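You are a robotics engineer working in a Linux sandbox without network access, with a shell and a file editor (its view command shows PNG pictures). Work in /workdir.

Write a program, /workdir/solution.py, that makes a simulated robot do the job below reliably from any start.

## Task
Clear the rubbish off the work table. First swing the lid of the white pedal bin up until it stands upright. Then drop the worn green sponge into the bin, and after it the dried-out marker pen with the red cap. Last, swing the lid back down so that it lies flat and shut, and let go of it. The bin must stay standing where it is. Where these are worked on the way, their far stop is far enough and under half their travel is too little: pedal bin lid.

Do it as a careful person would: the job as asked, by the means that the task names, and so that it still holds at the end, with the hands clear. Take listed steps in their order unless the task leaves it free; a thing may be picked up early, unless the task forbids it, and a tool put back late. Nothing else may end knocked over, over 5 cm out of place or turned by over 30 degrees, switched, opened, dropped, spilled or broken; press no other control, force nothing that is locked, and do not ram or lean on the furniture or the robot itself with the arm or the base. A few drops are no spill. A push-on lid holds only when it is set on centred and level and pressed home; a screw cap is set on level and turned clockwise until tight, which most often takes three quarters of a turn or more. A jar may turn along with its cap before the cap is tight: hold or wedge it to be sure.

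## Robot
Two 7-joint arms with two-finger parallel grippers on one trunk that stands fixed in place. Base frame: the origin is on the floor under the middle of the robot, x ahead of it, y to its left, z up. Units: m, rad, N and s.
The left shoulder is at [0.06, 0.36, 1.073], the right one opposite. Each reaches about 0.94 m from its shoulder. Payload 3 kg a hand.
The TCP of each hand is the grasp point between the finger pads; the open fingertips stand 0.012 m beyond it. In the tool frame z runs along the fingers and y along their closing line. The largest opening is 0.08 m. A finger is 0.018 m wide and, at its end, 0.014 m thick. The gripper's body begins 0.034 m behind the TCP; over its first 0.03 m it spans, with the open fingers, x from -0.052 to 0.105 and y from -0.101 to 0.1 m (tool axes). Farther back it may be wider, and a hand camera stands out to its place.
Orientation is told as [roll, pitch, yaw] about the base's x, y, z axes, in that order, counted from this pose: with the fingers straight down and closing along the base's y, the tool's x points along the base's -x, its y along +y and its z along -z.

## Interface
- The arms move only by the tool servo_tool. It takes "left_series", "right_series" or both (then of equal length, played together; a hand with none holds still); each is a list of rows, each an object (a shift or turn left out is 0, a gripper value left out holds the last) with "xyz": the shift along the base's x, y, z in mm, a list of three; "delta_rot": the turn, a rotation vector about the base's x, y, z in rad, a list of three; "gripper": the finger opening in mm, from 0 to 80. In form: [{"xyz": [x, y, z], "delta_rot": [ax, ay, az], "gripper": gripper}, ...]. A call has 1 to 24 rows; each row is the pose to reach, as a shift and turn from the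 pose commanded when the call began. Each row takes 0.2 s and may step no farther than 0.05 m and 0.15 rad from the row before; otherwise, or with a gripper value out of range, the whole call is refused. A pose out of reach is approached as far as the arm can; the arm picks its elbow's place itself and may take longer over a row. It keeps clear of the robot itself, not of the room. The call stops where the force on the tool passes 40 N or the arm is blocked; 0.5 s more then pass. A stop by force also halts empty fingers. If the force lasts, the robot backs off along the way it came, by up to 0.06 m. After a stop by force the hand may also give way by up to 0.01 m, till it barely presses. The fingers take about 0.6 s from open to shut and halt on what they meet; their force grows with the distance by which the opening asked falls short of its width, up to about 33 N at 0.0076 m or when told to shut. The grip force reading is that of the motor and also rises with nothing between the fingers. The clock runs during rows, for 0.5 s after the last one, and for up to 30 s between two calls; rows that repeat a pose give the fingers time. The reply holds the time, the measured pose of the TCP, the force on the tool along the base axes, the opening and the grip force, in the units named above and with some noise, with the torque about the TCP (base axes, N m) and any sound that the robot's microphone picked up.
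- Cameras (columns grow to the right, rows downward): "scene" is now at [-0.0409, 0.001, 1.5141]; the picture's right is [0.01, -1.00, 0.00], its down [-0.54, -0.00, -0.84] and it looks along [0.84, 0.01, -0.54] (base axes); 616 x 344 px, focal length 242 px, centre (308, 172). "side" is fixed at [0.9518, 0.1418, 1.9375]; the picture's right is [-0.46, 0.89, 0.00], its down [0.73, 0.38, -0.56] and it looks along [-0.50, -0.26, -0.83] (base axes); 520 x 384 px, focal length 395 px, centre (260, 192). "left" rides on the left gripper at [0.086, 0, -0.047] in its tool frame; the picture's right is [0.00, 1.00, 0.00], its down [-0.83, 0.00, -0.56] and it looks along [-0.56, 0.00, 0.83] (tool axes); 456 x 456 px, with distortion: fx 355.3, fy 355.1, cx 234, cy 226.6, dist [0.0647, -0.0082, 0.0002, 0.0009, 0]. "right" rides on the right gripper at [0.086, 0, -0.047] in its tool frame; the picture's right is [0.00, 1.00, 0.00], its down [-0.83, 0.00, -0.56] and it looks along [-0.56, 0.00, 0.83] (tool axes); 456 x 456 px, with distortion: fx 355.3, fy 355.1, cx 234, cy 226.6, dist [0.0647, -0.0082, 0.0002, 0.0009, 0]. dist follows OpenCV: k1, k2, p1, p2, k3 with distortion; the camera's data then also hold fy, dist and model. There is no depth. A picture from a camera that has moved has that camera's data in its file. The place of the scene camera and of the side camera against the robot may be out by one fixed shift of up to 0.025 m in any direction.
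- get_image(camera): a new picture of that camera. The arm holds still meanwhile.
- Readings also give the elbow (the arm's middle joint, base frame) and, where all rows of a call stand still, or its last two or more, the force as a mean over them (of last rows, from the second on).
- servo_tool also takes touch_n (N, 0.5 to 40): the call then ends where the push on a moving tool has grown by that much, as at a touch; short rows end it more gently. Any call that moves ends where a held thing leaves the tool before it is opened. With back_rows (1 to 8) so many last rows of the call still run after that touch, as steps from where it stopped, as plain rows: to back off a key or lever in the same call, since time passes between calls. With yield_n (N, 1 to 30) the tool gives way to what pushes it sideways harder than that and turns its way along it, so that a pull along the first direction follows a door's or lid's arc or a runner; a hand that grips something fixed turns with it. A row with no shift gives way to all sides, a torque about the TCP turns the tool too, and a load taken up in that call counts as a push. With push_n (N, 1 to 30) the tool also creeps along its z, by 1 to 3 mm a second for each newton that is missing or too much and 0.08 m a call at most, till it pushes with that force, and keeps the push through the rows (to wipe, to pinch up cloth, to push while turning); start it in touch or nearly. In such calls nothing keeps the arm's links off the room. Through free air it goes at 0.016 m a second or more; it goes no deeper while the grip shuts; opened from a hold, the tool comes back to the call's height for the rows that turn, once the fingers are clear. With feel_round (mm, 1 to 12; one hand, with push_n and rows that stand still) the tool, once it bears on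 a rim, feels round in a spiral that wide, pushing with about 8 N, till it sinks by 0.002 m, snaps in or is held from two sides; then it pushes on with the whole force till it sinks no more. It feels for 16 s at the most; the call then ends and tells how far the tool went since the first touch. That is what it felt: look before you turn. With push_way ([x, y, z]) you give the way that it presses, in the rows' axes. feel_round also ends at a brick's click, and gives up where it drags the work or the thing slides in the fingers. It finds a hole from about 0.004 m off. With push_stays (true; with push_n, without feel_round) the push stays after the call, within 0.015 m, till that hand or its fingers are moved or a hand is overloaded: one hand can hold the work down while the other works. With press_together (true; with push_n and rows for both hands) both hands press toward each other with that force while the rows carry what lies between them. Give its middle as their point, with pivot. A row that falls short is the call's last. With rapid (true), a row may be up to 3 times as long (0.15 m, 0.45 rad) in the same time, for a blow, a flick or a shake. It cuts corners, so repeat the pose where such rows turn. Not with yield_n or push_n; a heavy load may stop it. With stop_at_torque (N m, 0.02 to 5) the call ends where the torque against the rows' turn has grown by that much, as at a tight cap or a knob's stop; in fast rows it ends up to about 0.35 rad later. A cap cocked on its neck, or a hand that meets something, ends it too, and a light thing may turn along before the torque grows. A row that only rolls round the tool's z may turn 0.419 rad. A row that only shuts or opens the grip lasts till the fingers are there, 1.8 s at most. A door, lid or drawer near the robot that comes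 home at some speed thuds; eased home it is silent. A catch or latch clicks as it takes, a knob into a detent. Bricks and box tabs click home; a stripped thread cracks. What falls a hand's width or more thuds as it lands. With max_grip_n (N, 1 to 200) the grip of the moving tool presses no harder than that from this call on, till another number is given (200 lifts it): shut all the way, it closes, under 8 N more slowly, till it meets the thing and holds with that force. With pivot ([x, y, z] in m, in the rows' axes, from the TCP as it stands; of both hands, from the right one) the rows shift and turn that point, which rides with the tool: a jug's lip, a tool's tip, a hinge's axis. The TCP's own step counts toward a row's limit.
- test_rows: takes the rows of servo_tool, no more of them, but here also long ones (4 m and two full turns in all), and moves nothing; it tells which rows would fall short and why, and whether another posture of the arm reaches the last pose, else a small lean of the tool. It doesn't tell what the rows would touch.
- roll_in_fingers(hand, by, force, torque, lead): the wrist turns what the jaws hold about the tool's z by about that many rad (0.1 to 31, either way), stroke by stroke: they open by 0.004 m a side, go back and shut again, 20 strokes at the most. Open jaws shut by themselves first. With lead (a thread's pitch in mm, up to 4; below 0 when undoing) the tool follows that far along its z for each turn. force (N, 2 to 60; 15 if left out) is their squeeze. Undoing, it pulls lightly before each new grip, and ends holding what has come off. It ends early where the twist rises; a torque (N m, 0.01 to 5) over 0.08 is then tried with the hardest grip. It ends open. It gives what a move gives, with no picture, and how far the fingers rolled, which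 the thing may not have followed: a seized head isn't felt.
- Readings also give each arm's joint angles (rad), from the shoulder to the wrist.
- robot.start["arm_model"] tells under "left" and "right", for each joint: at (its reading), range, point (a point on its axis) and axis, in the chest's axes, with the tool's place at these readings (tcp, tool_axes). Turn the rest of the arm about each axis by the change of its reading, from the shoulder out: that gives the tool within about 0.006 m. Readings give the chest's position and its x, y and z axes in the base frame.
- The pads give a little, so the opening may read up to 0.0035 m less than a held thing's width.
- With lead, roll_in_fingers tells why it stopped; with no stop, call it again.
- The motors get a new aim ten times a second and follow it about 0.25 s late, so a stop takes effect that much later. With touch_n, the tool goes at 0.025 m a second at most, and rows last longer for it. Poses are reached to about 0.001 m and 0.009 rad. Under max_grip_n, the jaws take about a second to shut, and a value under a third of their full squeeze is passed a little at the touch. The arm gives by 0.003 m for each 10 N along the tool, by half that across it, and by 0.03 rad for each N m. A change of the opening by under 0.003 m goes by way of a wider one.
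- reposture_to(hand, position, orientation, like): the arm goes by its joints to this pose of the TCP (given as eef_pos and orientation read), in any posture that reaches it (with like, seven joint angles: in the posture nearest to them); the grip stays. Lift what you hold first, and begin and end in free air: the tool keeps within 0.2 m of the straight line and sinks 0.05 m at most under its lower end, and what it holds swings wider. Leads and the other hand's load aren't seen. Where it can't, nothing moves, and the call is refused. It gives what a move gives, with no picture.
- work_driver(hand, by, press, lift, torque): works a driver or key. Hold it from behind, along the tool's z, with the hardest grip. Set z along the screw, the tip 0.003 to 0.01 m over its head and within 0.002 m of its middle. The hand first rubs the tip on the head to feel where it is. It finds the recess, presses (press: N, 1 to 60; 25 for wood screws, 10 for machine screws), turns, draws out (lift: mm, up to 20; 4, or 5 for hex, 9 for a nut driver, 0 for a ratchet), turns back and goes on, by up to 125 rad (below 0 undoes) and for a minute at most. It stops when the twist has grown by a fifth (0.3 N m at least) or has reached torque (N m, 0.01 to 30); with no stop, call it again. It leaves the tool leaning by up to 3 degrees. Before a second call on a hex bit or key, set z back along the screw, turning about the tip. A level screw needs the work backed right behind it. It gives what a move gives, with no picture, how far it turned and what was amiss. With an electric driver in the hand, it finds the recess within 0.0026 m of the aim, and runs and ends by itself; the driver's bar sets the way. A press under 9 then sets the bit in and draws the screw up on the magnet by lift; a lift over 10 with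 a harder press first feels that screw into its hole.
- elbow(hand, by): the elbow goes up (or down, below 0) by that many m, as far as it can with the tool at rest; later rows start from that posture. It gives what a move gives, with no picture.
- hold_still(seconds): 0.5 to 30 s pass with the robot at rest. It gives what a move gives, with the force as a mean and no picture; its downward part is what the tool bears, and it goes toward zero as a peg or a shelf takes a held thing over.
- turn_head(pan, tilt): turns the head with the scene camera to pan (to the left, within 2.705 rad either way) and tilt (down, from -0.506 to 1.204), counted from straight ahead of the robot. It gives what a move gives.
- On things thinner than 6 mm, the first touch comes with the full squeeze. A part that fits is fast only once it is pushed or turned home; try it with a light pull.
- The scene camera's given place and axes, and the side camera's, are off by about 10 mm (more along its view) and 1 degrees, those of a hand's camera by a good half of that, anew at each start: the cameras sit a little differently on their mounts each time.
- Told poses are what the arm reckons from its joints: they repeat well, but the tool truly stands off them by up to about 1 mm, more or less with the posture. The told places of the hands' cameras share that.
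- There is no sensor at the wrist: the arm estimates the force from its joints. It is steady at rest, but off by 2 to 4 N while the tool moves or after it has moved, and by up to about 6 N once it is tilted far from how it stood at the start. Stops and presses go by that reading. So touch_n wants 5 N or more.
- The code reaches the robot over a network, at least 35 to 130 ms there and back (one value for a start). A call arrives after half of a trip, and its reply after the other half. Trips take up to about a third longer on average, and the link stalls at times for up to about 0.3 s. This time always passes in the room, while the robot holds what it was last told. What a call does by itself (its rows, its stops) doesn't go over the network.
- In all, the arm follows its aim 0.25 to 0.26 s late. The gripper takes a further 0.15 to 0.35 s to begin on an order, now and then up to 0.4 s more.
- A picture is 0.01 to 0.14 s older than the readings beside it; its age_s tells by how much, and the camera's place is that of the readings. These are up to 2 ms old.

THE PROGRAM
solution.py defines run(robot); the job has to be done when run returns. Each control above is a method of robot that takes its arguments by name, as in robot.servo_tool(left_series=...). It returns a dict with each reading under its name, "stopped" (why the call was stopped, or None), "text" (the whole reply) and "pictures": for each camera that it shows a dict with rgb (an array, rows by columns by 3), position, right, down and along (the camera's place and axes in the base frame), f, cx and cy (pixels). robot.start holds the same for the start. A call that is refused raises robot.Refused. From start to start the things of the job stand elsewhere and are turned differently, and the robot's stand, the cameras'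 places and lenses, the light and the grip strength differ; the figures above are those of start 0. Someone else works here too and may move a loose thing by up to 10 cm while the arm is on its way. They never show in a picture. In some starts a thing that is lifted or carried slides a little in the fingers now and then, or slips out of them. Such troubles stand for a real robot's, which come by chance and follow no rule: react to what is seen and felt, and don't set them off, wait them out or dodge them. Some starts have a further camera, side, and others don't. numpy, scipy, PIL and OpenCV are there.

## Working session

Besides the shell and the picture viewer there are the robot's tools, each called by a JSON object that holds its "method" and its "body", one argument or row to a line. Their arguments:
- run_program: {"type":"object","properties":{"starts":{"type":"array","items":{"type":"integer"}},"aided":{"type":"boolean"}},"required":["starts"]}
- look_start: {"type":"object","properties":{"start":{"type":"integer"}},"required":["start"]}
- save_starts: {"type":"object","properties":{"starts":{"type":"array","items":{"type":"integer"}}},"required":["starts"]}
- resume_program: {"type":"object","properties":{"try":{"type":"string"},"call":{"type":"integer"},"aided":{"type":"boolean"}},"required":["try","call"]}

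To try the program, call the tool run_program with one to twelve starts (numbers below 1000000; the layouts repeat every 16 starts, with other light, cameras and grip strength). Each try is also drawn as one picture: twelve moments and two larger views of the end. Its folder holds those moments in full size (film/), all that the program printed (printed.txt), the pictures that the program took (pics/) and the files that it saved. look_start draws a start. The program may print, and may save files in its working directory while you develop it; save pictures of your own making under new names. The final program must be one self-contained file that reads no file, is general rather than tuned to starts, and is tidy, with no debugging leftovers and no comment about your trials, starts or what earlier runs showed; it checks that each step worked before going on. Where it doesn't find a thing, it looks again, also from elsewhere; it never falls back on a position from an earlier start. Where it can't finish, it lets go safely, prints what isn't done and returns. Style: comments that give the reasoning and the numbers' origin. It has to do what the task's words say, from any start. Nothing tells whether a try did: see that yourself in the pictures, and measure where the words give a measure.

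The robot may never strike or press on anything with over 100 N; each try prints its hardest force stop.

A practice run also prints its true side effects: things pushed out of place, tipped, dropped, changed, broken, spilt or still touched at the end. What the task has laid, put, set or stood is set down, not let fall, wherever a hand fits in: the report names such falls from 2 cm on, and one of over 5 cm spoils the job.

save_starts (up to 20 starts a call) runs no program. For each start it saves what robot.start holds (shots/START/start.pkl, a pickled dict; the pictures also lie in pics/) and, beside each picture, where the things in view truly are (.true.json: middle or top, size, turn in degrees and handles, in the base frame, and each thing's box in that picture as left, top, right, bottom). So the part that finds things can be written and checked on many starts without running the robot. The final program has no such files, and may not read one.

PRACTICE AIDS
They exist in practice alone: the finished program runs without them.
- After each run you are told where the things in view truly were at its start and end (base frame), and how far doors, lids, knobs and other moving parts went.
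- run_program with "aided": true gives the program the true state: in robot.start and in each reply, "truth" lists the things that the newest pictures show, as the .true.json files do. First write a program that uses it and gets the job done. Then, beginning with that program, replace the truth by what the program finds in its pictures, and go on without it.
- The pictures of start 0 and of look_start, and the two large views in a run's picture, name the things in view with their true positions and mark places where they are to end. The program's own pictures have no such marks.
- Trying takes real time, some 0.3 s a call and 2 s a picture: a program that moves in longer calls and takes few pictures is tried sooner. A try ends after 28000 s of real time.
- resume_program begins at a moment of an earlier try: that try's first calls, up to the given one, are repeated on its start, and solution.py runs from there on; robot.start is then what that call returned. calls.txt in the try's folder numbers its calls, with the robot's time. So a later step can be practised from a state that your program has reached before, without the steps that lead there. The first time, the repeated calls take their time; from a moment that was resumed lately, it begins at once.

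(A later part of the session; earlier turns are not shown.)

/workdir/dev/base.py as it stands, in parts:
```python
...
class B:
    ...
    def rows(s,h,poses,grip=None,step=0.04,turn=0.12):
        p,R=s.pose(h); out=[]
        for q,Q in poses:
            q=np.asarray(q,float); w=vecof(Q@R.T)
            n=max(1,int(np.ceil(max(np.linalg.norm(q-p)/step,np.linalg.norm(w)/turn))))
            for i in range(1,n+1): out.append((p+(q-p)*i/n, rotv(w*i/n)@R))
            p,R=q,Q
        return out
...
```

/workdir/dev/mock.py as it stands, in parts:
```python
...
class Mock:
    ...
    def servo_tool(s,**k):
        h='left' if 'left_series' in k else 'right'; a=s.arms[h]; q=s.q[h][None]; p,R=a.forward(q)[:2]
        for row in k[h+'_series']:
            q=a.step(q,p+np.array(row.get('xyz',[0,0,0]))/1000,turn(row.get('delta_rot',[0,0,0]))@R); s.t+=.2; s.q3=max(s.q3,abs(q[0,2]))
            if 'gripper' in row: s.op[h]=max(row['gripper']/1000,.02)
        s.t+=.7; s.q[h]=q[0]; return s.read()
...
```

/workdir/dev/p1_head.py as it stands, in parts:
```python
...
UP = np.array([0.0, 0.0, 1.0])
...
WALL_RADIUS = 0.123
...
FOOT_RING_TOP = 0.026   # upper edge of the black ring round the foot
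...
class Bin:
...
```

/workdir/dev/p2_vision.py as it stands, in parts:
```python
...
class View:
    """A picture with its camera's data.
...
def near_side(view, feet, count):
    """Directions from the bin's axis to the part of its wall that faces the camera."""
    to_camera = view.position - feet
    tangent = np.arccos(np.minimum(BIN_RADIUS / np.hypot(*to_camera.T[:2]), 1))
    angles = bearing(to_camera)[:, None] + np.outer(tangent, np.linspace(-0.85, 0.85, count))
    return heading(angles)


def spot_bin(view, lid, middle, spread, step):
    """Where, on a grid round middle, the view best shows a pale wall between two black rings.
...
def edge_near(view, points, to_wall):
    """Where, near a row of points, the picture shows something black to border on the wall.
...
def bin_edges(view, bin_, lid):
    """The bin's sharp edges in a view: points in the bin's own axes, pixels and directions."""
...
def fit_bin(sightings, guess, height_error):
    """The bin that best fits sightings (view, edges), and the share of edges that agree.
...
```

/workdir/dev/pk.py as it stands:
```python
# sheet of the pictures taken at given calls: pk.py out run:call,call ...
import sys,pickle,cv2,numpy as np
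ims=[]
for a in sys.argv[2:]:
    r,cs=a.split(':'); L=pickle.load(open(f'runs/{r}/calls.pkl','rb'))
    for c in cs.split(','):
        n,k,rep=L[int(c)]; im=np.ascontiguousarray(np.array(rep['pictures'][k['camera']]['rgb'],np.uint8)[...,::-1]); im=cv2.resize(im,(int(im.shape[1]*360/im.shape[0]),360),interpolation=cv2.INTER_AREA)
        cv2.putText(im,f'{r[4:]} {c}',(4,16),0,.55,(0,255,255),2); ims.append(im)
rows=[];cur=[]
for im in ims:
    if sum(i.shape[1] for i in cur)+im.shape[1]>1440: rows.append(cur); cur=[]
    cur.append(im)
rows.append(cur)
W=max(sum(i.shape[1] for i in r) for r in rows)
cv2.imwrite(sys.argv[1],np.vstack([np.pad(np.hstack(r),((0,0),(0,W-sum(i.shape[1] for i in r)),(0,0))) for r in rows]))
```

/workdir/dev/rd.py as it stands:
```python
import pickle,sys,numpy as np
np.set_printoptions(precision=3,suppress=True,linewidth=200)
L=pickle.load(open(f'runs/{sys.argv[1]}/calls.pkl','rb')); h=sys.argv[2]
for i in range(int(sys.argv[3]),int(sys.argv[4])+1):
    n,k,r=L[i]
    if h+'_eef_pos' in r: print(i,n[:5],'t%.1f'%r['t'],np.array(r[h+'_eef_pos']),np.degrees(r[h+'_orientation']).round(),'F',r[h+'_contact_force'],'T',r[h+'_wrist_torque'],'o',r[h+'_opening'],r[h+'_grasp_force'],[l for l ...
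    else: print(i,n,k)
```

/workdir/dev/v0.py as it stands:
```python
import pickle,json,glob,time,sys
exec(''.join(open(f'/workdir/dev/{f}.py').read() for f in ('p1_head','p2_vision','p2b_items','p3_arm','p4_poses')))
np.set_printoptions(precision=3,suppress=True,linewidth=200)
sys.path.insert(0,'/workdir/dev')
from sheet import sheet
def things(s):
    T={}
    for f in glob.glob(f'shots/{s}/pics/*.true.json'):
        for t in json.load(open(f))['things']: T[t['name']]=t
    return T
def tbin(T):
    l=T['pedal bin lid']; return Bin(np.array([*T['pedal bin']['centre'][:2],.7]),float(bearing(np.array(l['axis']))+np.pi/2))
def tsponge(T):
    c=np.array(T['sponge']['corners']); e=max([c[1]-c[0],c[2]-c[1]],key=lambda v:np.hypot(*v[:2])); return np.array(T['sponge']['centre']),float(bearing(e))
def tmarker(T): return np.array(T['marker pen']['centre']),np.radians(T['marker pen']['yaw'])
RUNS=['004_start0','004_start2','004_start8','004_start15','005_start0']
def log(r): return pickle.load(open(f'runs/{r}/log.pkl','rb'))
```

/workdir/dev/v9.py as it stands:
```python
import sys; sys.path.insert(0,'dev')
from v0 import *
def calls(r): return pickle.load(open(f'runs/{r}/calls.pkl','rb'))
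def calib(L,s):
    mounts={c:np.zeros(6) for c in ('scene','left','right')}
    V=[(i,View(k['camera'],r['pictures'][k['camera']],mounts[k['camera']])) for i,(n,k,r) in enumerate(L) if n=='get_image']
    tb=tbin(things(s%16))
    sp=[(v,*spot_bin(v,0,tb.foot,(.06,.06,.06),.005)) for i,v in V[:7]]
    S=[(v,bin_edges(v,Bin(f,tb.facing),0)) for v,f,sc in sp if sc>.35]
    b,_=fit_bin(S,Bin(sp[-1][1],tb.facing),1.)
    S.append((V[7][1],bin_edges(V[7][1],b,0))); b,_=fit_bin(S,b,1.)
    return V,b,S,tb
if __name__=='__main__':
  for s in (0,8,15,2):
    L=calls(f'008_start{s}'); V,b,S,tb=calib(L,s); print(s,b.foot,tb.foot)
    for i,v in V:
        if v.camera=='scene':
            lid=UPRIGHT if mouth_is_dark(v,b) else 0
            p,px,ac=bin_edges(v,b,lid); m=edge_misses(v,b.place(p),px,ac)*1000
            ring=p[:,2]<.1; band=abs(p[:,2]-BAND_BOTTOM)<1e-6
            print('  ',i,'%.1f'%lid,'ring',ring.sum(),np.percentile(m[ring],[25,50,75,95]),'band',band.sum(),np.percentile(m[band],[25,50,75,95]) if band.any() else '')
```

{"method": "run_program", "body": {
  "starts": [9,10,11,12,13,14]
}}

```text
start 9: the program ran to its end; ended at 217 s after 128 calls; force stops 0; side effects: none; picture: runs/012_start9/film.png
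truly, at the start (base frame, m): pedal bin lid middle [0.599, 0.0, 1.063], turned to -0.0 degrees (shut 0.0, open 94.0); sponge middle [0.621, -0.466, 0.716]; pedal bin middle [0.6, 0.0, 0.872], turned -90.0 degrees; marker pen middle [0.696, 0.293, 0.709], turned 94.0 degrees
truly, at the end (base frame, m): pedal bin lid middle [0.6, 0.0, 1.063], turned to -0.0 degrees (shut 0.0, open 94.0); sponge middle [0.59, 0.002, 0.74]; pedal bin middle [0.601, 0.0, 0.872], turned -90.0 degrees; marker pen middle [0.647, -0.023, 0.757], turned 163.0 degrees
truly, parts that move: pedal bin lid turns from 0 (shut) to 94 (open) degrees: -0 at the start, -0 to 94 on the way, -0 at the end; pedal turns from 0 (shut) to 6 (open) degrees: -0 at the start, -0 to -0 on the way, -0 at the end; kitchen scale tare button slides from 0 (shut) to 2 (open) mm: -0 at the start, -0 to -0 on the way, -0 at the end
  [46] fit_bin [ 0.6003 -0.0003  0.699 ] 180.8 0.99
  [62] find sponge r [ 0.6225 -0.4672] 158
  [66] find sponge r [ 0.6241 -0.4682] 158
   [76 t=122] servo_tool ['heard: thud'] 
  [85] find marker l [0.693  0.2966] 274
  [89] find marker l [0.693  0.2906] 274
  [93] find marker l [0.693  0.2906] 274
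   [103 t=170] servo_tool ['heard: thud'] 
Done: the sponge and the marker pen are in the bin, and its lid is shut.

start 10: the program ran to its end; ended at 223 s after 124 calls; force stops 0; side effects: none; picture: runs/012_start10/film.png
truly, at the start (base frame, m): pedal bin lid middle [0.649, 0.0, 1.063], turned to -0.0 degrees (shut 0.0, open 94.0); sponge middle [0.656, -0.199, 0.716]; pedal bin middle [0.65, 0.0, 0.872], turned -90.0 degrees; marker pen middle [0.685, 0.219, 0.709], turned -54.0 degrees
truly, at the end (base frame, m): pedal bin lid middle [0.649, 0.0, 1.063], turned to -0.0 degrees (shut 0.0, open 94.0); sponge middle [0.66, 0.074, 0.757]; pedal bin middle [0.65, 0.0, 0.872], turned -90.0 degrees; marker pen middle [0.66, 0.036, 0.732], turned -26.0 degrees
truly, parts that move: pedal bin lid turns from 0 (shut) to 94 (open) degrees: -0 at the start, -0 to 94 on the way, -0 at the end; pedal turns from 0 (shut) to 6 (open) degrees: -0 at the start, -0 to -0 on the way, -0 at the end; kitchen scale tare button slides from 0 (shut) to 2 (open) mm: -0 at the start, -0 to -0 on the way, -0 at the end
  [45] fit_bin [0.65   0.0001 0.6994] 181.6 0.97
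  [61] find sponge r [ 0.6575 -0.1968] 15
  [61] best_route 4.83 top 1.32
  [61] best_route 2.94 top 1.12
  [65] find sponge r [ 0.6574 -0.1986] 14
   [75 t=132] servo_tool ['heard: thud'] 
  [84] find marker l [0.6877 0.2174] 126
  [88] find marker l [0.6897 0.2132] 127
   [98 t=174] servo_tool ['heard: thud'] 
  [106] area_inside 0.0002
   [116 t=212] servo_tool ['heard: thud'] 
Done: the sponge and the marker pen are in the bin, and its lid is shut.

start 11: the program ran to its end; ended at 252 s after 157 calls; force stops 0; side effects: none; picture: runs/012_start11/film.png
truly, at the start (base frame, m): pedal bin lid middle [0.599, 0.0, 1.063], turned to -0.0 degrees (shut 0.0, open 94.0); sponge middle [0.637, -0.248, 0.716]; pedal bin middle [0.6, 0.0, 0.872], turned -90.0 degrees; marker pen middle [0.524, 0.214, 0.709], turned -179.0 degrees
truly, at the end (base frame, m): pedal bin lid middle [0.599, 0.0, 1.063], turned to -0.0 degrees (shut 0.0, open 94.0); sponge middle [0.609, -0.016, 0.74]; pedal bin middle [0.6, 0.0, 0.872], turned -90.0 degrees; marker pen middle [0.541, 0.086, 0.791], turned 11.0 degrees
truly, parts that move: pedal bin lid turns from 0 (shut) to 94 (open) degrees: -0 at the start, -0 to 94 on the way, -0 at the end; pedal turns from 0 (shut) to 6 (open) degrees: -0 at the start, -0 to -0 on the way, -0 at the end; kitchen scale tare button slides from 0 (shut) to 2 (open) mm: -0 at the start, -0 to -0 on the way, -0 at the end
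  [46] fit_bin [ 0.6001 -0.0002  0.699 ] 180.9 0.98
  [62] find sponge r [ 0.6402 -0.2476] 144
  [66] find sponge r [ 0.6392 -0.2481] 144
   [76 t=120] servo_tool ['heard: thud'] 
  [86] find marker l [0.5245 0.213 ] 0
  [90] find marker l [0.5245 0.2118] 1
   [100 t=166] servo_tool ['heard: thud'] 
  [107] area_inside 0.0000
Done: the sponge and the marker pen are in the bin, and its lid is shut.

start 12: the program ran to its end; ended at 210 s after 124 calls; force stops 0; side effects: none; picture: runs/012_start12/film.png
truly, at the start (base frame, m): pedal bin lid middle [0.649, 0.0, 1.063], turned to -0.0 degrees (shut 0.0, open 94.0); sponge middle [0.605, -0.266, 0.716]; pedal bin middle [0.65, 0.0, 0.872], turned -90.0 degrees; marker pen middle [0.675, 0.256, 0.709], turned -50.0 degrees
truly, at the end (base frame, m): pedal bin lid middle [0.653, 0.001, 1.063], turned to -0.0 degrees (shut 0.0, open 94.0); sponge middle [0.649, 0.002, 0.74]; pedal bin middle [0.654, 0.001, 0.872], turned -90.0 degrees; marker pen middle [0.636, -0.003, 0.765], turned -43.0 degrees
truly, parts that move: pedal bin lid turns from 0 (shut) to 94 (open) degrees: -0 at the start, -0 to 94 on the way, -0 at the end; pedal turns from 0 (shut) to 6 (open) degrees: -0 at the start, -0 to -0 on the way, -0 at the end; kitchen scale tare button slides from 0 (shut) to 2 (open) mm: -0 at the start, -0 to -0 on the way, -0 at the end
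  [46] fit_bin [ 0.6497 -0.0002  0.7023] 180.8 0.99
  [62] find sponge r [ 0.6054 -0.2653] 35
  [66] find sponge r [ 0.6053 -0.2647] 35
   [76 t=121] servo_tool ['heard: thud'] 
  [85] find marker l [0.6792 0.2512] 130
  [89] find marker l [0.6785 0.2521] 130
   [99 t=163] servo_tool ['heard: thud'] 
  [106] area_inside 0.0005
Done: the sponge and the marker pen are in the bin, and its lid is shut.

start 13: the program ran to its end; ended at 216 s after 124 calls; force stops 0; side effects: none; picture: runs/012_start13/film.png
truly, at the start (base frame, m): pedal bin lid middle [0.549, -0.1, 1.063], turned to -0.0 degrees (shut 0.0, open 94.0); sponge middle [0.458, -0.505, 0.716]; pedal bin middle [0.55, -0.1, 0.872], turned -90.0 degrees; marker pen middle [0.558, 0.151, 0.709], turned 173.0 degrees
truly, at the end (base frame, m): pedal bin lid middle [0.549, -0.1, 1.063], turned to -0.0 degrees (shut 0.0, open 94.0); sponge middle [0.558, -0.106, 0.74]; pedal bin middle [0.55, -0.1, 0.872], turned -90.0 degrees; marker pen middle [0.543, -0.048, 0.732], turned -175.0 degrees
truly, parts that move: pedal bin lid turns from 0 (shut) to 94 (open) degrees: -0 at the start, -0 to 94 on the way, -0 at the end; pedal turns from 0 (shut) to 6 (open) degrees: -0 at the start, -0 to -0 on the way, -0 at the end; kitchen scale tare button slides from 0 (shut) to 2 (open) mm: -0 at the start, -0 to -0 on the way, -0 at the end
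  [41] best_route 2.11 top 1.33
  [45] fit_bin [ 0.55   -0.1008  0.6989] 181.1 0.99
  [61] find sponge r [ 0.4569 -0.5062] 118
  [65] find sponge r [ 0.4571 -0.506 ] 118
   [75 t=125] servo_tool ['heard: thud'] 
  [84] find marker l [0.5611 0.1519] 352
  [88] find marker l [0.56   0.1477] 352
   [98 t=165] servo_tool ['heard: thud'] 
Done: the sponge and the marker pen are in the bin, and its lid is shut.

start 14: the program ran to its end; ended at 211 s after 127 calls; force stops 0; side effects: none; picture: runs/012_start14/film.png
truly, at the start (base frame, m): pedal bin lid middle [0.549, -0.05, 1.063], turned to -0.0 degrees (shut 0.0, open 94.0); sponge middle [0.464, -0.422, 0.716]; pedal bin middle [0.55, -0.05, 0.872], turned -90.0 degrees; marker pen middle [0.471, 0.232, 0.709], turned 54.0 degrees
truly, at the end (base frame, m): pedal bin lid middle [0.549, -0.05, 1.063], turned to -0.0 degrees (shut 0.0, open 94.0); sponge middle [0.555, -0.044, 0.74]; pedal bin middle [0.55, -0.05, 0.872], turned -90.0 degrees; marker pen middle [0.57, -0.129, 0.732], turned 20.0 degrees
truly, parts that move: pedal bin lid turns from 0 (shut) to 94 (open) degrees: -0 at the start, -0 to 94 on the way, -0 at the end; pedal turns from 0 (shut) to 6 (open) degrees: -0 at the start, -0 to -0 on the way, -0 at the end; kitchen scale tare button slides from 0 (shut) to 2 (open) mm: -0 at the start, -0 to -0 on the way, -0 at the end
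  [45] fit_bin [ 0.5499 -0.0492  0.7008] 180.0 0.99
  [61] find sponge r [ 0.4653 -0.4216] 73
  [65] find sponge r [ 0.4659 -0.4214] 74
   [75 t=121] servo_tool ['heard: thud'] 
  [84] find marker l [0.4678 0.2329] 234
  [88] find marker l [0.4719 0.236 ] 234
  [92] find marker l [0.4733 0.237 ] 234
   [102 t=165] servo_tool ['heard: thud'] 
Done: the sponge and the marker pen are in the bin, and its lid is shut.
```

```bash
cd /workdir && cat > /tmp/t7.py <<'E'
import pickle,sys,numpy as np
np.set_printoptions(precision=3,suppress=True,linewidth=200)
for r in sys.argv[1:]:
    L=pickle.load(open(f'runs/{r}/calls.pkl','rb')); print(r)
    for i,(n,k,rep) in enumerate(L):
        if n=='servo_tool':
            h='left' if 'left_series' in k else 'right'; g=k[h+'_series'][0].get('gripper')
            if g and 30<g<60:
                for j in range(i-1,i+6):
                    x=L[j][2]
                    if h+'_eef_pos' in x: print('  ',j,h[0],np.array(x[h+'_eef_pos']),'F',x[h+'_contact_force'],'T',x[h+'_wrist_torque'],'o',x[h+'_opening'],x[h+'_grasp_force'],[l for l in x['text'].split('\n') if 'heard' in l])
                print()
E
python3 /tmp/t7.py 012_start12 012_start10; python3 dev/pk.py /tmp/a.png 012_start12:46 012_start10:106 012_start11:107 012_start12:106; cat /tmp/moved.txt | wc -l; grep -c FAIL /tmp/moved.txt; head -1 /tmp/moved.txt
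```

```text
012_start12
   48 r [ 0.519 -0.002  1.067] F [0.1, -0.8, 2.7] T [0.02, 0.11, 0.15] o 0.0799 0.1 []
   49 r [ 0.519 -0.003  1.067] F [-0.3, -0.7, 2.2] T [0.16, 0.07, 0.14] o 0.0481 0.0 []
   50 r [0.655 0.    1.275] F [-2.1, -1.4, 2.7] T [0.19, -0.12, 0.02] o 0.0481 0.3 []
   51 r [0.774 0.002 1.299] F [-0.7, -0.4, 3.0] T [0.18, 0.03, 0.09] o 0.0481 0.0 []
   52 r [0.794 0.001 1.296] F [-0.8, -0.5, 3.6] T [0.2, 0.01, 0.07] o 0.0481 0.0 []
   53 r [0.793 0.001 1.296] F [-0.4, -0.4, 2.4] T [0.08, 0.03, 0.12] o 0.0799 0.0 []
   54 r [0.754 0.001 1.341] F [-0.4, 0.3, 3.7] T [0.06, 0.15, 0.0] o 0.0799 0.0 []

   112 l [0.793 0.002 1.295] F [-1.7, 1.1, -1.1] T [0.04, 0.0, -0.28] o 0.0799 0.0 []
   113 l [0.793 0.002 1.296] F [-1.4, 0.2, -1.9] T [0.1, -0.01, -0.18] o 0.0481 0.0 []
   114 l [ 0.577 -0.002  1.207] F [-2.5, 0.8, -1.6] T [0.11, 0.05, 0.02] o 0.0482 0.3 []
   115 l [ 0.522 -0.002  1.089] F [-2.8, 1.4, -0.9] T [0.24, 0.12, -0.09] o 0.0482 0.2 []
   116 l [ 0.518 -0.002  1.067] F [-2.8, 1.4, -1.2] T [0.11, -0.1, -0.09] o 0.0481 0.0 []
   117 l [ 0.518 -0.002  1.067] F [-3.2, 1.4, -1.4] T [0.13, -0.12, -0.1] o 0.0799 0.0 []
   118 l [ 0.467 -0.003  1.097] F [-2.8, 1.2, -1.4] T [0.15, -0.12, -0.27] o 0.0799 0.0 []

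012_start10
   47 l [ 0.519 -0.003  1.064] F [-1.4, 1.8, 1.1] T [0.18, -0.16, -0.21] o 0.0799 0.1 []
   48 l [ 0.519 -0.003  1.064] F [-1.0, 1.8, 0.9] T [0.2, -0.17, -0.21] o 0.048 0.1 []
   49 l [ 0.655 -0.     1.273] F [-1.8, 2.8, 1.2] T [0.06, -0.17, -0.36] o 0.048 0.1 []
   50 l [0.774 0.003 1.296] F [-1.2, 1.8, 0.4] T [0.04, -0.24, -0.27] o 0.048 0.0 []
   51 l [0.793 0.004 1.293] F [-0.3, 1.9, 2.0] T [-0.12, -0.01, -0.23] o 0.048 0.0 []
   52 l [0.794 0.004 1.293] F [0.0, 2.0, 1.2] T [-0.15, -0.03, -0.25] o 0.0799 0.0 []
   53 l [0.755 0.003 1.339] F [-0.3, 0.0, -1.1] T [0.05, -0.16, -0.2] o 0.0799 0.1 []

   112 l [0.794 0.004 1.293] F [0.0, 0.9, 1.3] T [0.14, -0.07, -0.31] o 0.0799 0.1 []
   113 l [0.794 0.004 1.292] F [0.2, 1.1, 1.4] T [0.11, -0.07, -0.32] o 0.0477 0.0 []
   114 l [ 0.578 -0.001  1.204] F [0.0, 1.5, 1.0] T [0.18, -0.01, -0.29] o 0.0477 0.7 []
   115 l [ 0.522 -0.004  1.086] F [1.8, 2.8, 1.5] T [-0.01, 0.15, -0.46] o 0.0477 0.1 []
   116 l [ 0.519 -0.003  1.064] F [0.5, 2.5, 1.8] T [0.1, -0.01, -0.35] o 0.0477 0.0 ['heard: thud']
   117 l [ 0.519 -0.003  1.064] F [0.2, 2.7, 1.3] T [0.08, -0.11, -0.36] o 0.0797 0.1 []
   118 l [ 0.467 -0.005  1.094] F [0.6, 2.5, -0.8] T [0.14, -0.28, -0.32] o 0.0797 0.1 []

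190
4
189 of 768Traceback (most recent call last):
  File "/workdir/dev/pk.py", line 7, in <module>
    n,k,rep=L[int(c)]; im=np.ascontiguousarray(np.array(rep['pictures'][k['camera']]['rgb'],np.uint8)[...,::-1]); im=cv2.resize(im,(int(im.shape[1]*360/im.shape[0]),360),interpolation=cv2.INTER_AREA)
                                                                        ~^^^^^^^^^^
KeyError: 'camera'
```

View /tmp/a.png

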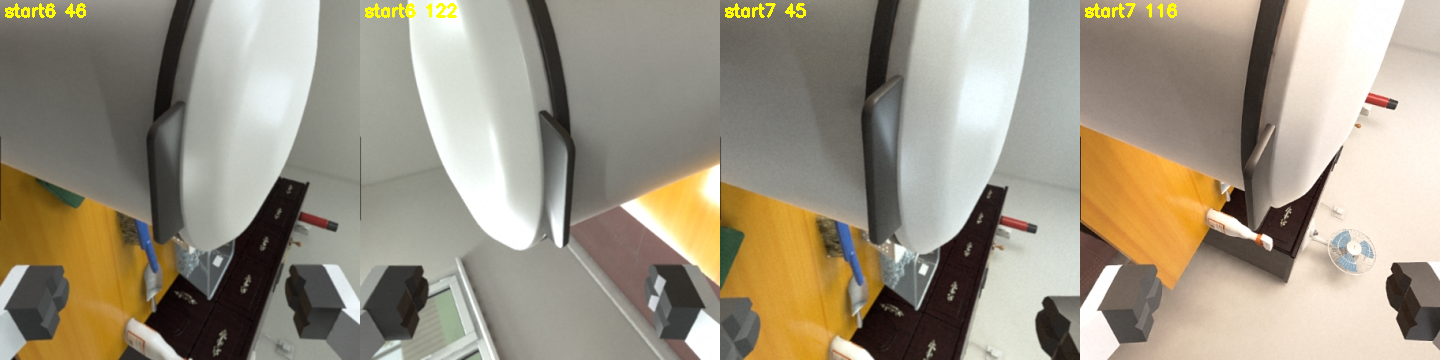

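```bash
cd /workdir && sed -i "s/        n,k,rep=L\[int(c)\];/        c=max(i for i in range(int(c)+1) if L[i][0]=='get_image'); n,k,rep=L[c];/" dev/pk.py && python3 dev/pk.py /tmp/a.png 012_start12:46 012_start10:106 012_start11:107 012_start12:106; grep FAIL /tmp/moved.txt; awk '{for(i=1;i<=NF;i++) if($i ~ /^(re|ca|go):/){v=substr($i,5)+0; k=substr($i,1,2); b=(v>=100)?"x":(v>5)?">5":(v>3.5)?">3.5":"ok"; c[k" "b]++}} END{for(k in c) print k,c[k]}' /tmp/moved.txt | sort; cat > /tmp/t8.py <<'E'
import sys; sys.path.insert(0,'dev')
from v9 import *
for r in sys.argv[1:]:
    L=calls(r); s=int(r[9:]); tb=tbin(things(s%16))
    H=[(i,View('scene',x['pictures']['scene'],np.zeros(6))) for i,(n,k,x) in enumerate(L) if n=='get_image' and k['camera']=='scene']
    f,_=spot_bin(H[0][1],0,tb.foot,(.04,.04,.04),.005); b=Bin(f,tb.facing); b,_=fit_bin([(H[0][1],bin_edges(H[0][1],b,0))],b,1.)
    ring=b.foot+WALL_RADIUS*near_side(H[0][1],b.foot[None],40)[0]+FOOT_RING_TOP*UP
    a=edge_near(H[0][1],ring,UP)[0]
    print(r,[(i,float((edge_near(v,ring,UP)[0]-a)[8:32,1].mean().round(2))) for i,v in H[1:]])
E
python3 /tmp/t8.py 012_start12 012_start9 009_start3 008_start0 012_start10
```

```text
 6 marker [0.787 0.126] gap 0.043 rel 39 at   52 re:l101.4 FAIL there is no safe route
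 6 marker [0.794 0.134] gap 0.058 rel 44 at   52 re:l101.5 FAIL there is no safe route
10 sponge [ 0.717 -0.196] gap 0.049 rel 81 at  -71 re:r103.1 FAIL there is no safe route
10 sponge [ 0.736 -0.151] gap 0.018 rel 85 at  -60  FAIL the sponge lies too close to the bin
ca ok 185
go ok 2
re >3.5 7
re >5 3
re ok 175
re x 3
012_start12 [(59, -0.77), (60, -0.75), (84, -0.74), (107, -0.73), (124, -0.75)]
012_start9 [(59, -0.24), (60, -0.24), (84, -0.26), (111, -0.26), (128, -0.24)]
009_start3 [(58, -0.23), (59, -0.23), (82, -0.23), (105, -0.19), (122, -0.24)]
008_start0 [(59, -0.04), (60, -0.04), (82, -0.05), (95, -0.01), (127, -0.03), (144, -0.05)]
012_start10 [(58, -0.22), (59, -0.2), (83, -0.24), (107, -0.23), (124, -0.23)]
```

View /tmp/a.png

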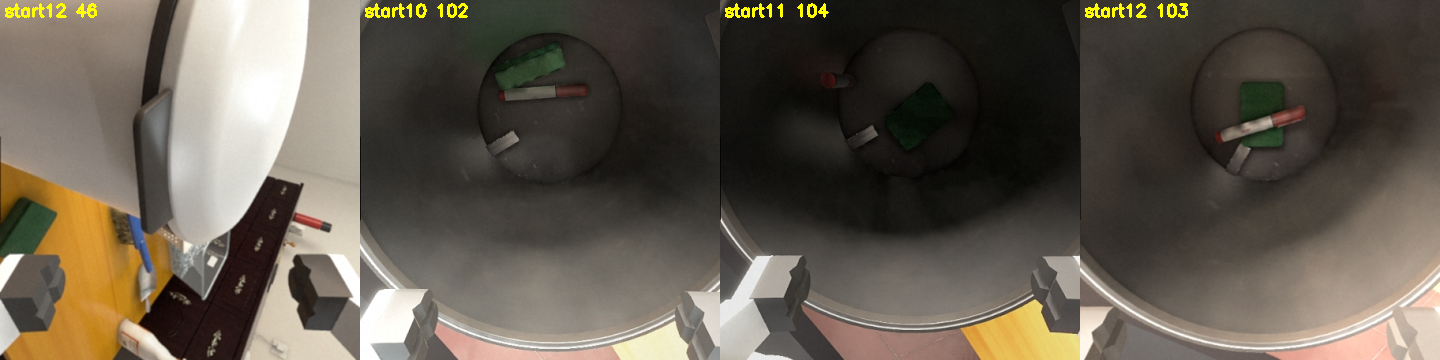

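```bash
cd /workdir && cat > dev/replay.py <<'E'
# writes a solution.py that replays calls a..b of a run, optionally cut into chunks, with the truth after each
import pickle,sys
r,a,b,chunk=sys.argv[1],int(sys.argv[2]),int(sys.argv[3]),int(sys.argv[4])
L=pickle.load(open(f'runs/{r}/calls.pkl','rb'))
C=[(i,)+L[i][:2] for i in range(a,b+1) if L[i][0]=='servo_tool']
open('solution.py','w').write(f'''import numpy as np
from scipy.spatial.transform import Rotation as R
C={C!r}
def run(robot):
    for i,n,k in C:
        key=[x for x in k if 'series' in x][0]; h=key[:-7]; rows=k[key]; p=np.zeros(3); w=R.identity()
        for j in range(0,len(rows),{chunk}):
            part=rows[j:j+{chunk}]
            out=[{{**x,'xyz':(np.array(x.get('xyz',[0,0,0]))-p).tolist(),'delta_rot':(R.from_rotvec(x.get('delta_rot',[0,0,0]))*w.inv()).as_rotvec().tolist()}} for x in part]
            p=np.array(part[-1].get('xyz',[0,0,0])); w=R.from_rotvec(part[-1].get('delta_rot',[0,0,0]))
            r=robot.servo_tool(**{{**k,key:out}}); g=robot.get_image(camera={sys.argv[5]!r} if {sys.argv[5]!r}!='hand' else h)
            T={{t['name']:t for t in g['truth']}} if isinstance(g['truth'],list) else g['truth']
            print(i,j,r[h+'_eef_pos'],r[h+'_contact_force'],r[h+'_opening'],[(n[-3:],T[n].get('centre'),T[n].get('angle')) for n in ('pedal bin','pedal bin lid') if n in T],[l for l in r['text'].split('\\n') if 'heard' in l])
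''')
E
python3 dev/replay.py 012_start12 47 55 24 scene
```

```text
(no output)
```

{"method": "resume_program", "body": {
  "try": "012_start12",
  "call": 46,
  "aided": true
}}

```text
start 12: the program ran to its end; ended at 83 s after 18 calls; force stops 0; side effects: none; picture: runs/013_start12/film.png
truly, at the start (base frame, m): pedal bin lid middle [0.649, 0.0, 1.063], turned to -0.0 degrees (shut 0.0, open 94.0); sponge middle [0.605, -0.266, 0.716]; pedal bin middle [0.65, 0.0, 0.872], turned -90.0 degrees; marker pen middle [0.675, 0.256, 0.709], turned -50.0 degrees
truly, at the end (base frame, m): pedal bin lid middle [0.798, 0.0, 1.174], turned to 94.0 degrees (shut 0.0, open 94.0); sponge middle [0.605, -0.266, 0.716]; pedal bin middle [0.65, 0.0, 0.872], turned -90.0 degrees; marker pen middle [0.675, 0.256, 0.709], turned -50.0 degrees
truly, parts that move: pedal bin lid turns from 0 (shut) to 94 (open) degrees: -0 at the start, -0 to 94 on the way, 94 at the end; pedal turns from 0 (shut) to 6 (open) degrees: -0 at the start, -0 to -0 on the way, -0 at the end
47 0 [0.4663, -0.0033, 1.0975] [0.3, 1.6, 3.6] 0.0799 [('bin', [0.65, 0.0, 0.872], None), ('lid', [0.649, 0.0, 1.063], None)] []
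48 0 [0.5184, -0.0022, 1.0675] [0.0, -0.2, 2.7] 0.0799 [('bin', [0.65, 0.0, 0.872], None), ('lid', [0.649, 0.0, 1.063], None)] []
49 0 [0.5192, -0.0023, 1.0673] [-0.4, -0.1, 2.6] 0.0481 [('bin', [0.65, 0.0, 0.872], None), ('lid', [0.649, 0.0, 1.063], None)] []
50 0 [0.6546, 0.0, 1.2754] [-3.4, -1.2, 3.5] 0.0481 [('bin', [0.65, 0.0, 0.872], None), ('lid', [0.72, 0.0, 1.164], None)] []
51 0 [0.7735, 0.002, 1.2995] [0.3, -0.7, 3.0] 0.0481 [('bin', [0.65, 0.0, 0.872], None), ('lid', [0.784, 0.0, 1.175], None)] []
52 0 [0.7934, 0.0014, 1.2957] [0.2, -0.7, 3.4] 0.0481 [('bin', [0.65, 0.0, 0.872], None), ('lid', [0.798, 0.0, 1.174], None)] []
53 0 [0.7933, 0.0015, 1.2958] [-0.1, -0.5, 3.1] 0.0799 [('bin', [0.65, 0.0, 0.872], None), ('lid', [0.798, 0.0, 1.174], None)] []
54 0 [0.7541, 0.0012, 1.3414] [-1.0, -0.2, 3.3] 0.0799 [('bin', [0.65, 0.0, 0.872], None), ('lid', [0.798, 0.0, 1.174], None)] []
55 0 [0.6158, -0.1409, 1.3169] [-0.7, 2.0, 2.4] 0.0799 [('bin', [0.65, 0.0, 0.872], None), ('lid', [0.798, 0.0, 1.174], None)] []
```

```bash
cd /workdir && printf 'def run(robot):\n    pass\n' > solution.py; python3 dev/rd.py 012_start12 right 54 58
```

```text
54 servo t81.0 [0.754 0.001 1.341] [ 41.   0. -89.] F [-0.4, 0.3, 3.7] T [0.06, 0.15, 0.0] o 0.0799 0.0 [] 
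55 servo t82.9 [ 0.615 -0.142  1.318] [ 28.  -7. -60.] F [-2.4, 1.0, 1.8] T [-0.05, -0.14, -0.17] o 0.0799 0.1 [] 
56 servo t84.6 [ 0.478 -0.284  1.296] [ 13.  -8. -29.] F [-0.5, 0.4, 1.2] T [-0.1, -0.07, -0.09] o 0.0799 0.1 [] 
57 servo t86.4 [ 0.339 -0.429  1.271] [-0. -0. -0.] F [-1.1, -0.9, 1.6] T [0.16, -0.18, -0.03] o 0.0799 0.2 [] 
58 repos t87.8 [ 0.339 -0.429  1.272] [-0. -0. -0.] F [0.0, -0.2, 1.0] T [-0.02, -0.1, -0.09] o 0.0799 0.1 [] 
```

{"method": "resume_program", "body": {
  "try": "012_start12",
  "call": 54
}}

```text
start 12: the program ran to its end; ended at 81 s after 0 calls; force stops 0; side effects: none; picture: runs/014_start12/film.png
truly, at the start (base frame, m): pedal bin lid middle [0.649, 0.0, 1.063], turned to -0.0 degrees (shut 0.0, open 94.0); sponge middle [0.605, -0.266, 0.716]; pedal bin middle [0.65, 0.0, 0.872], turned -90.0 degrees; marker pen middle [0.675, 0.256, 0.709], turned -50.0 degrees
truly, at the end (base frame, m): pedal bin lid middle [0.802, 0.001, 1.174], turned to 94.0 degrees (shut 0.0, open 94.0); sponge middle [0.605, -0.266, 0.716]; pedal bin middle [0.654, 0.001, 0.872], turned -90.0 degrees; marker pen middle [0.675, 0.256, 0.709], turned -50.0 degrees
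truly, parts that move: pedal bin lid turns from 0 (shut) to 94 (open) degrees: -0 at the start, -0 to 94 on the way, 94 at the end; pedal turns from 0 (shut) to 6 (open) degrees: -0 at the start, -0 to -0 on the way, -0 at the end
```

{"method": "resume_program", "body": {
  "try": "012_start12",
  "call": 58
}}

```text
start 12: the program ran to its end; ended at 88 s after 0 calls; force stops 0; side effects: none; picture: runs/015_start12/film.png
truly, at the start (base frame, m): pedal bin lid middle [0.649, 0.0, 1.063], turned to -0.0 degrees (shut 0.0, open 94.0); sponge middle [0.605, -0.266, 0.716]; pedal bin middle [0.65, 0.0, 0.872], turned -90.0 degrees; marker pen middle [0.675, 0.256, 0.709], turned -50.0 degrees
truly, at the end (base frame, m): pedal bin lid middle [0.802, 0.001, 1.174], turned to 94.0 degrees (shut 0.0, open 94.0); sponge middle [0.605, -0.266, 0.716]; pedal bin middle [0.654, 0.001, 0.872], turned -90.0 degrees; marker pen middle [0.675, 0.256, 0.709], turned -50.0 degrees
truly, parts that move: pedal bin lid turns from 0 (shut) to 94 (open) degrees: -0 at the start, -0 to 94 on the way, 94 at the end
```

{"method": "resume_program", "body": {
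  "try": "012_start12",
  "call": 50
}}

```text
start 12: the program ran to its end; ended at 69 s after 0 calls; force stops 0; side effects: waste lid is still touched; picture: runs/016_start12/film.png
truly, at the start (base frame, m): pedal bin lid middle [0.649, 0.0, 1.063], turned to -0.0 degrees (shut 0.0, open 94.0); sponge middle [0.605, -0.266, 0.716]; pedal bin middle [0.65, 0.0, 0.872], turned -90.0 degrees; marker pen middle [0.675, 0.256, 0.709], turned -50.0 degrees
truly, at the end (base frame, m): pedal bin lid middle [0.723, 0.001, 1.163], turned to 57.4 degrees (shut 0.0, open 94.0); sponge middle [0.605, -0.266, 0.716]; pedal bin middle [0.654, 0.001, 0.872], turned -90.0 degrees; marker pen middle [0.675, 0.256, 0.709], turned -50.0 degrees
truly, parts that move: pedal bin lid turns from 0 (shut) to 94 (open) degrees: -0 at the start, -0 to 57.4 on the way, 57.4 at the end; pedal turns from 0 (shut) to 6 (open) degrees: -0 at the start, -0 to -0 on the way, -0 at the end
```

{"method": "resume_program", "body": {
  "try": "012_start12",
  "call": 52
}}

```text
start 12: the program ran to its end; ended at 77 s after 0 calls; force stops 0; side effects: none; picture: runs/017_start12/film.png
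truly, at the start (base frame, m): pedal bin lid middle [0.649, 0.0, 1.063], turned to -0.0 degrees (shut 0.0, open 94.0); sponge middle [0.605, -0.266, 0.716]; pedal bin middle [0.65, 0.0, 0.872], turned -90.0 degrees; marker pen middle [0.675, 0.256, 0.709], turned -50.0 degrees
truly, at the end (base frame, m): pedal bin lid middle [0.798, 0.001, 1.174], turned to 92.1 degrees (shut 0.0, open 94.0); sponge middle [0.605, -0.266, 0.716]; pedal bin middle [0.654, 0.001, 0.872], turned -90.0 degrees; marker pen middle [0.675, 0.256, 0.709], turned -50.0 degrees
truly, parts that move: pedal bin lid turns from 0 (shut) to 94 (open) degrees: -0 at the start, -0 to 92.1 on the way, 92.1 at the end; pedal turns from 0 (shut) to 6 (open) degrees: -0 at the start, -0 to -0 on the way, -0 at the end
```

```bash
cd /workdir && python3 dev/replay.py 012_start12 50 50 2 hand
```

```text
(no output)
```

{"method": "resume_program", "body": {
  "try": "012_start12",
  "call": 49,
  "aided": true
}}

```text
start 12: the program ran to its end; ended at 77 s after 24 calls; force stops 0; side effects: waste lid is still touched; picture: runs/018_start12/film.png
truly, at the start (base frame, m): pedal bin lid middle [0.649, 0.0, 1.063], turned to -0.0 degrees (shut 0.0, open 94.0); sponge middle [0.605, -0.266, 0.716]; pedal bin middle [0.65, 0.0, 0.872], turned -90.0 degrees; marker pen middle [0.675, 0.256, 0.709], turned -50.0 degrees
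truly, at the end (base frame, m): pedal bin lid middle [0.722, 0.001, 1.163], turned to 57.4 degrees (shut 0.0, open 94.0); sponge middle [0.605, -0.266, 0.716]; pedal bin middle [0.653, 0.001, 0.872], turned -90.0 degrees; marker pen middle [0.675, 0.256, 0.709], turned -50.0 degrees
truly, parts that move: pedal bin lid turns from 0 (shut) to 94 (open) degrees: -0 at the start, -0 to 57.4 on the way, 57.4 at the end; pedal turns from 0 (shut) to 6 (open) degrees: -0 at the start, -0 to -0 on the way, -0 at the end
50 0 [0.5207, -0.0018, 1.0888] [-1.4, 0.8, 3.3] 0.0482 [('bin', [0.65, 0.0, 0.872], None), ('lid', [0.65, 0.0, 1.072], None)] []
50 2 [0.5281, -0.0015, 1.1095] [-4.7, 1.0, 4.6] 0.0486 [('bin', [0.652, 0.0, 0.872], None), ('lid', [0.654, 0.0, 1.082], None)] []
50 4 [0.5402, -0.0017, 1.1278] [0.5, -1.4, 2.3] 0.0482 [('bin', [0.653, 0.001, 0.872], None), ('lid', [0.658, 0.001, 1.091], None)] []
50 6 [0.5472, -0.0017, 1.1492] [0.2, -1.4, 1.5] 0.0482 [('bin', [0.653, 0.001, 0.872], None), ('lid', [0.663, 0.001, 1.102], None)] []
50 8 [0.5559, -0.0015, 1.1706] [-0.3, 0.4, 2.6] 0.0482 [('bin', [0.653, 0.001, 0.872], None), ('lid', [0.668, 0.001, 1.112], None)] []
50 10 [0.5658, -0.0005, 1.1893] [0.2, -0.2, 2.1] 0.0482 [('bin', [0.653, 0.001, 0.872], None), ('lid', [0.674, 0.001, 1.121], None)] []
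50 12 [0.5767, -0.0001, 1.2075] [-2.2, -1.1, 2.6] 0.0482 [('bin', [0.653, 0.001, 0.872], None), ('lid', [0.68, 0.001, 1.13], None)] []
50 14 [0.5895, -0.0004, 1.2242] [-0.7, -0.4, 2.1] 0.0481 [('bin', [0.653, 0.001, 0.872], None), ('lid', [0.687, 0.001, 1.138], None)] []
50 16 [0.6038, 0.0004, 1.2392] [-2.5, 0.0, 2.0] 0.0481 [('bin', [0.653, 0.001, 0.872], None), ('lid', [0.695, 0.001, 1.145], None)] []
50 18 [0.6192, 0.0001, 1.2525] [-0.7, -0.4, 2.8] 0.0481 [('bin', [0.653, 0.001, 0.872], None), ('lid', [0.703, 0.001, 1.152], None)] []
50 20 [0.6361, 0.0003, 1.2647] [-0.9, 0.1, 3.8] 0.0481 [('bin', [0.653, 0.001, 0.872], None), ('lid', [0.712, 0.001, 1.158], None)] []
50 22 [0.6541, 0.0006, 1.2754] [-1.3, -1.2, 2.8] 0.0481 [('bin', [0.653, 0.001, 0.872], None), ('lid', [0.722, 0.001, 1.163], None)] []
```

```bash
cd /workdir && python3 - <<'E'
import glob,cv2,numpy as np
F=sorted(glob.glob('runs/018_start12/pics/*right.png')); print(F[:6])
F=[f for f in F if not f.split('/')[-1].startswith('000')][-12:][:4]
ims=[cv2.resize(cv2.imread(f)[236:456,:],None,fx=1.55,fy=1.55,interpolation=cv2.INTER_CUBIC) for f in F]
ims=[np.clip(255*(i/255.)**0.6,0,255).astype(np.uint8) for i in ims]
cv2.imwrite('/tmp/a.png',np.vstack([np.hstack(ims[:2]),np.hstack(ims[2:])]))
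E
```

```text
['runs/018_start12/pics/064_right.png', 'runs/018_start12/pics/066_right.png', 'runs/018_start12/pics/068_right.png', 'runs/018_start12/pics/070_right.png', 'runs/018_start12/pics/072_right.png', 'runs/018_start12/pics/075_right.png']
```

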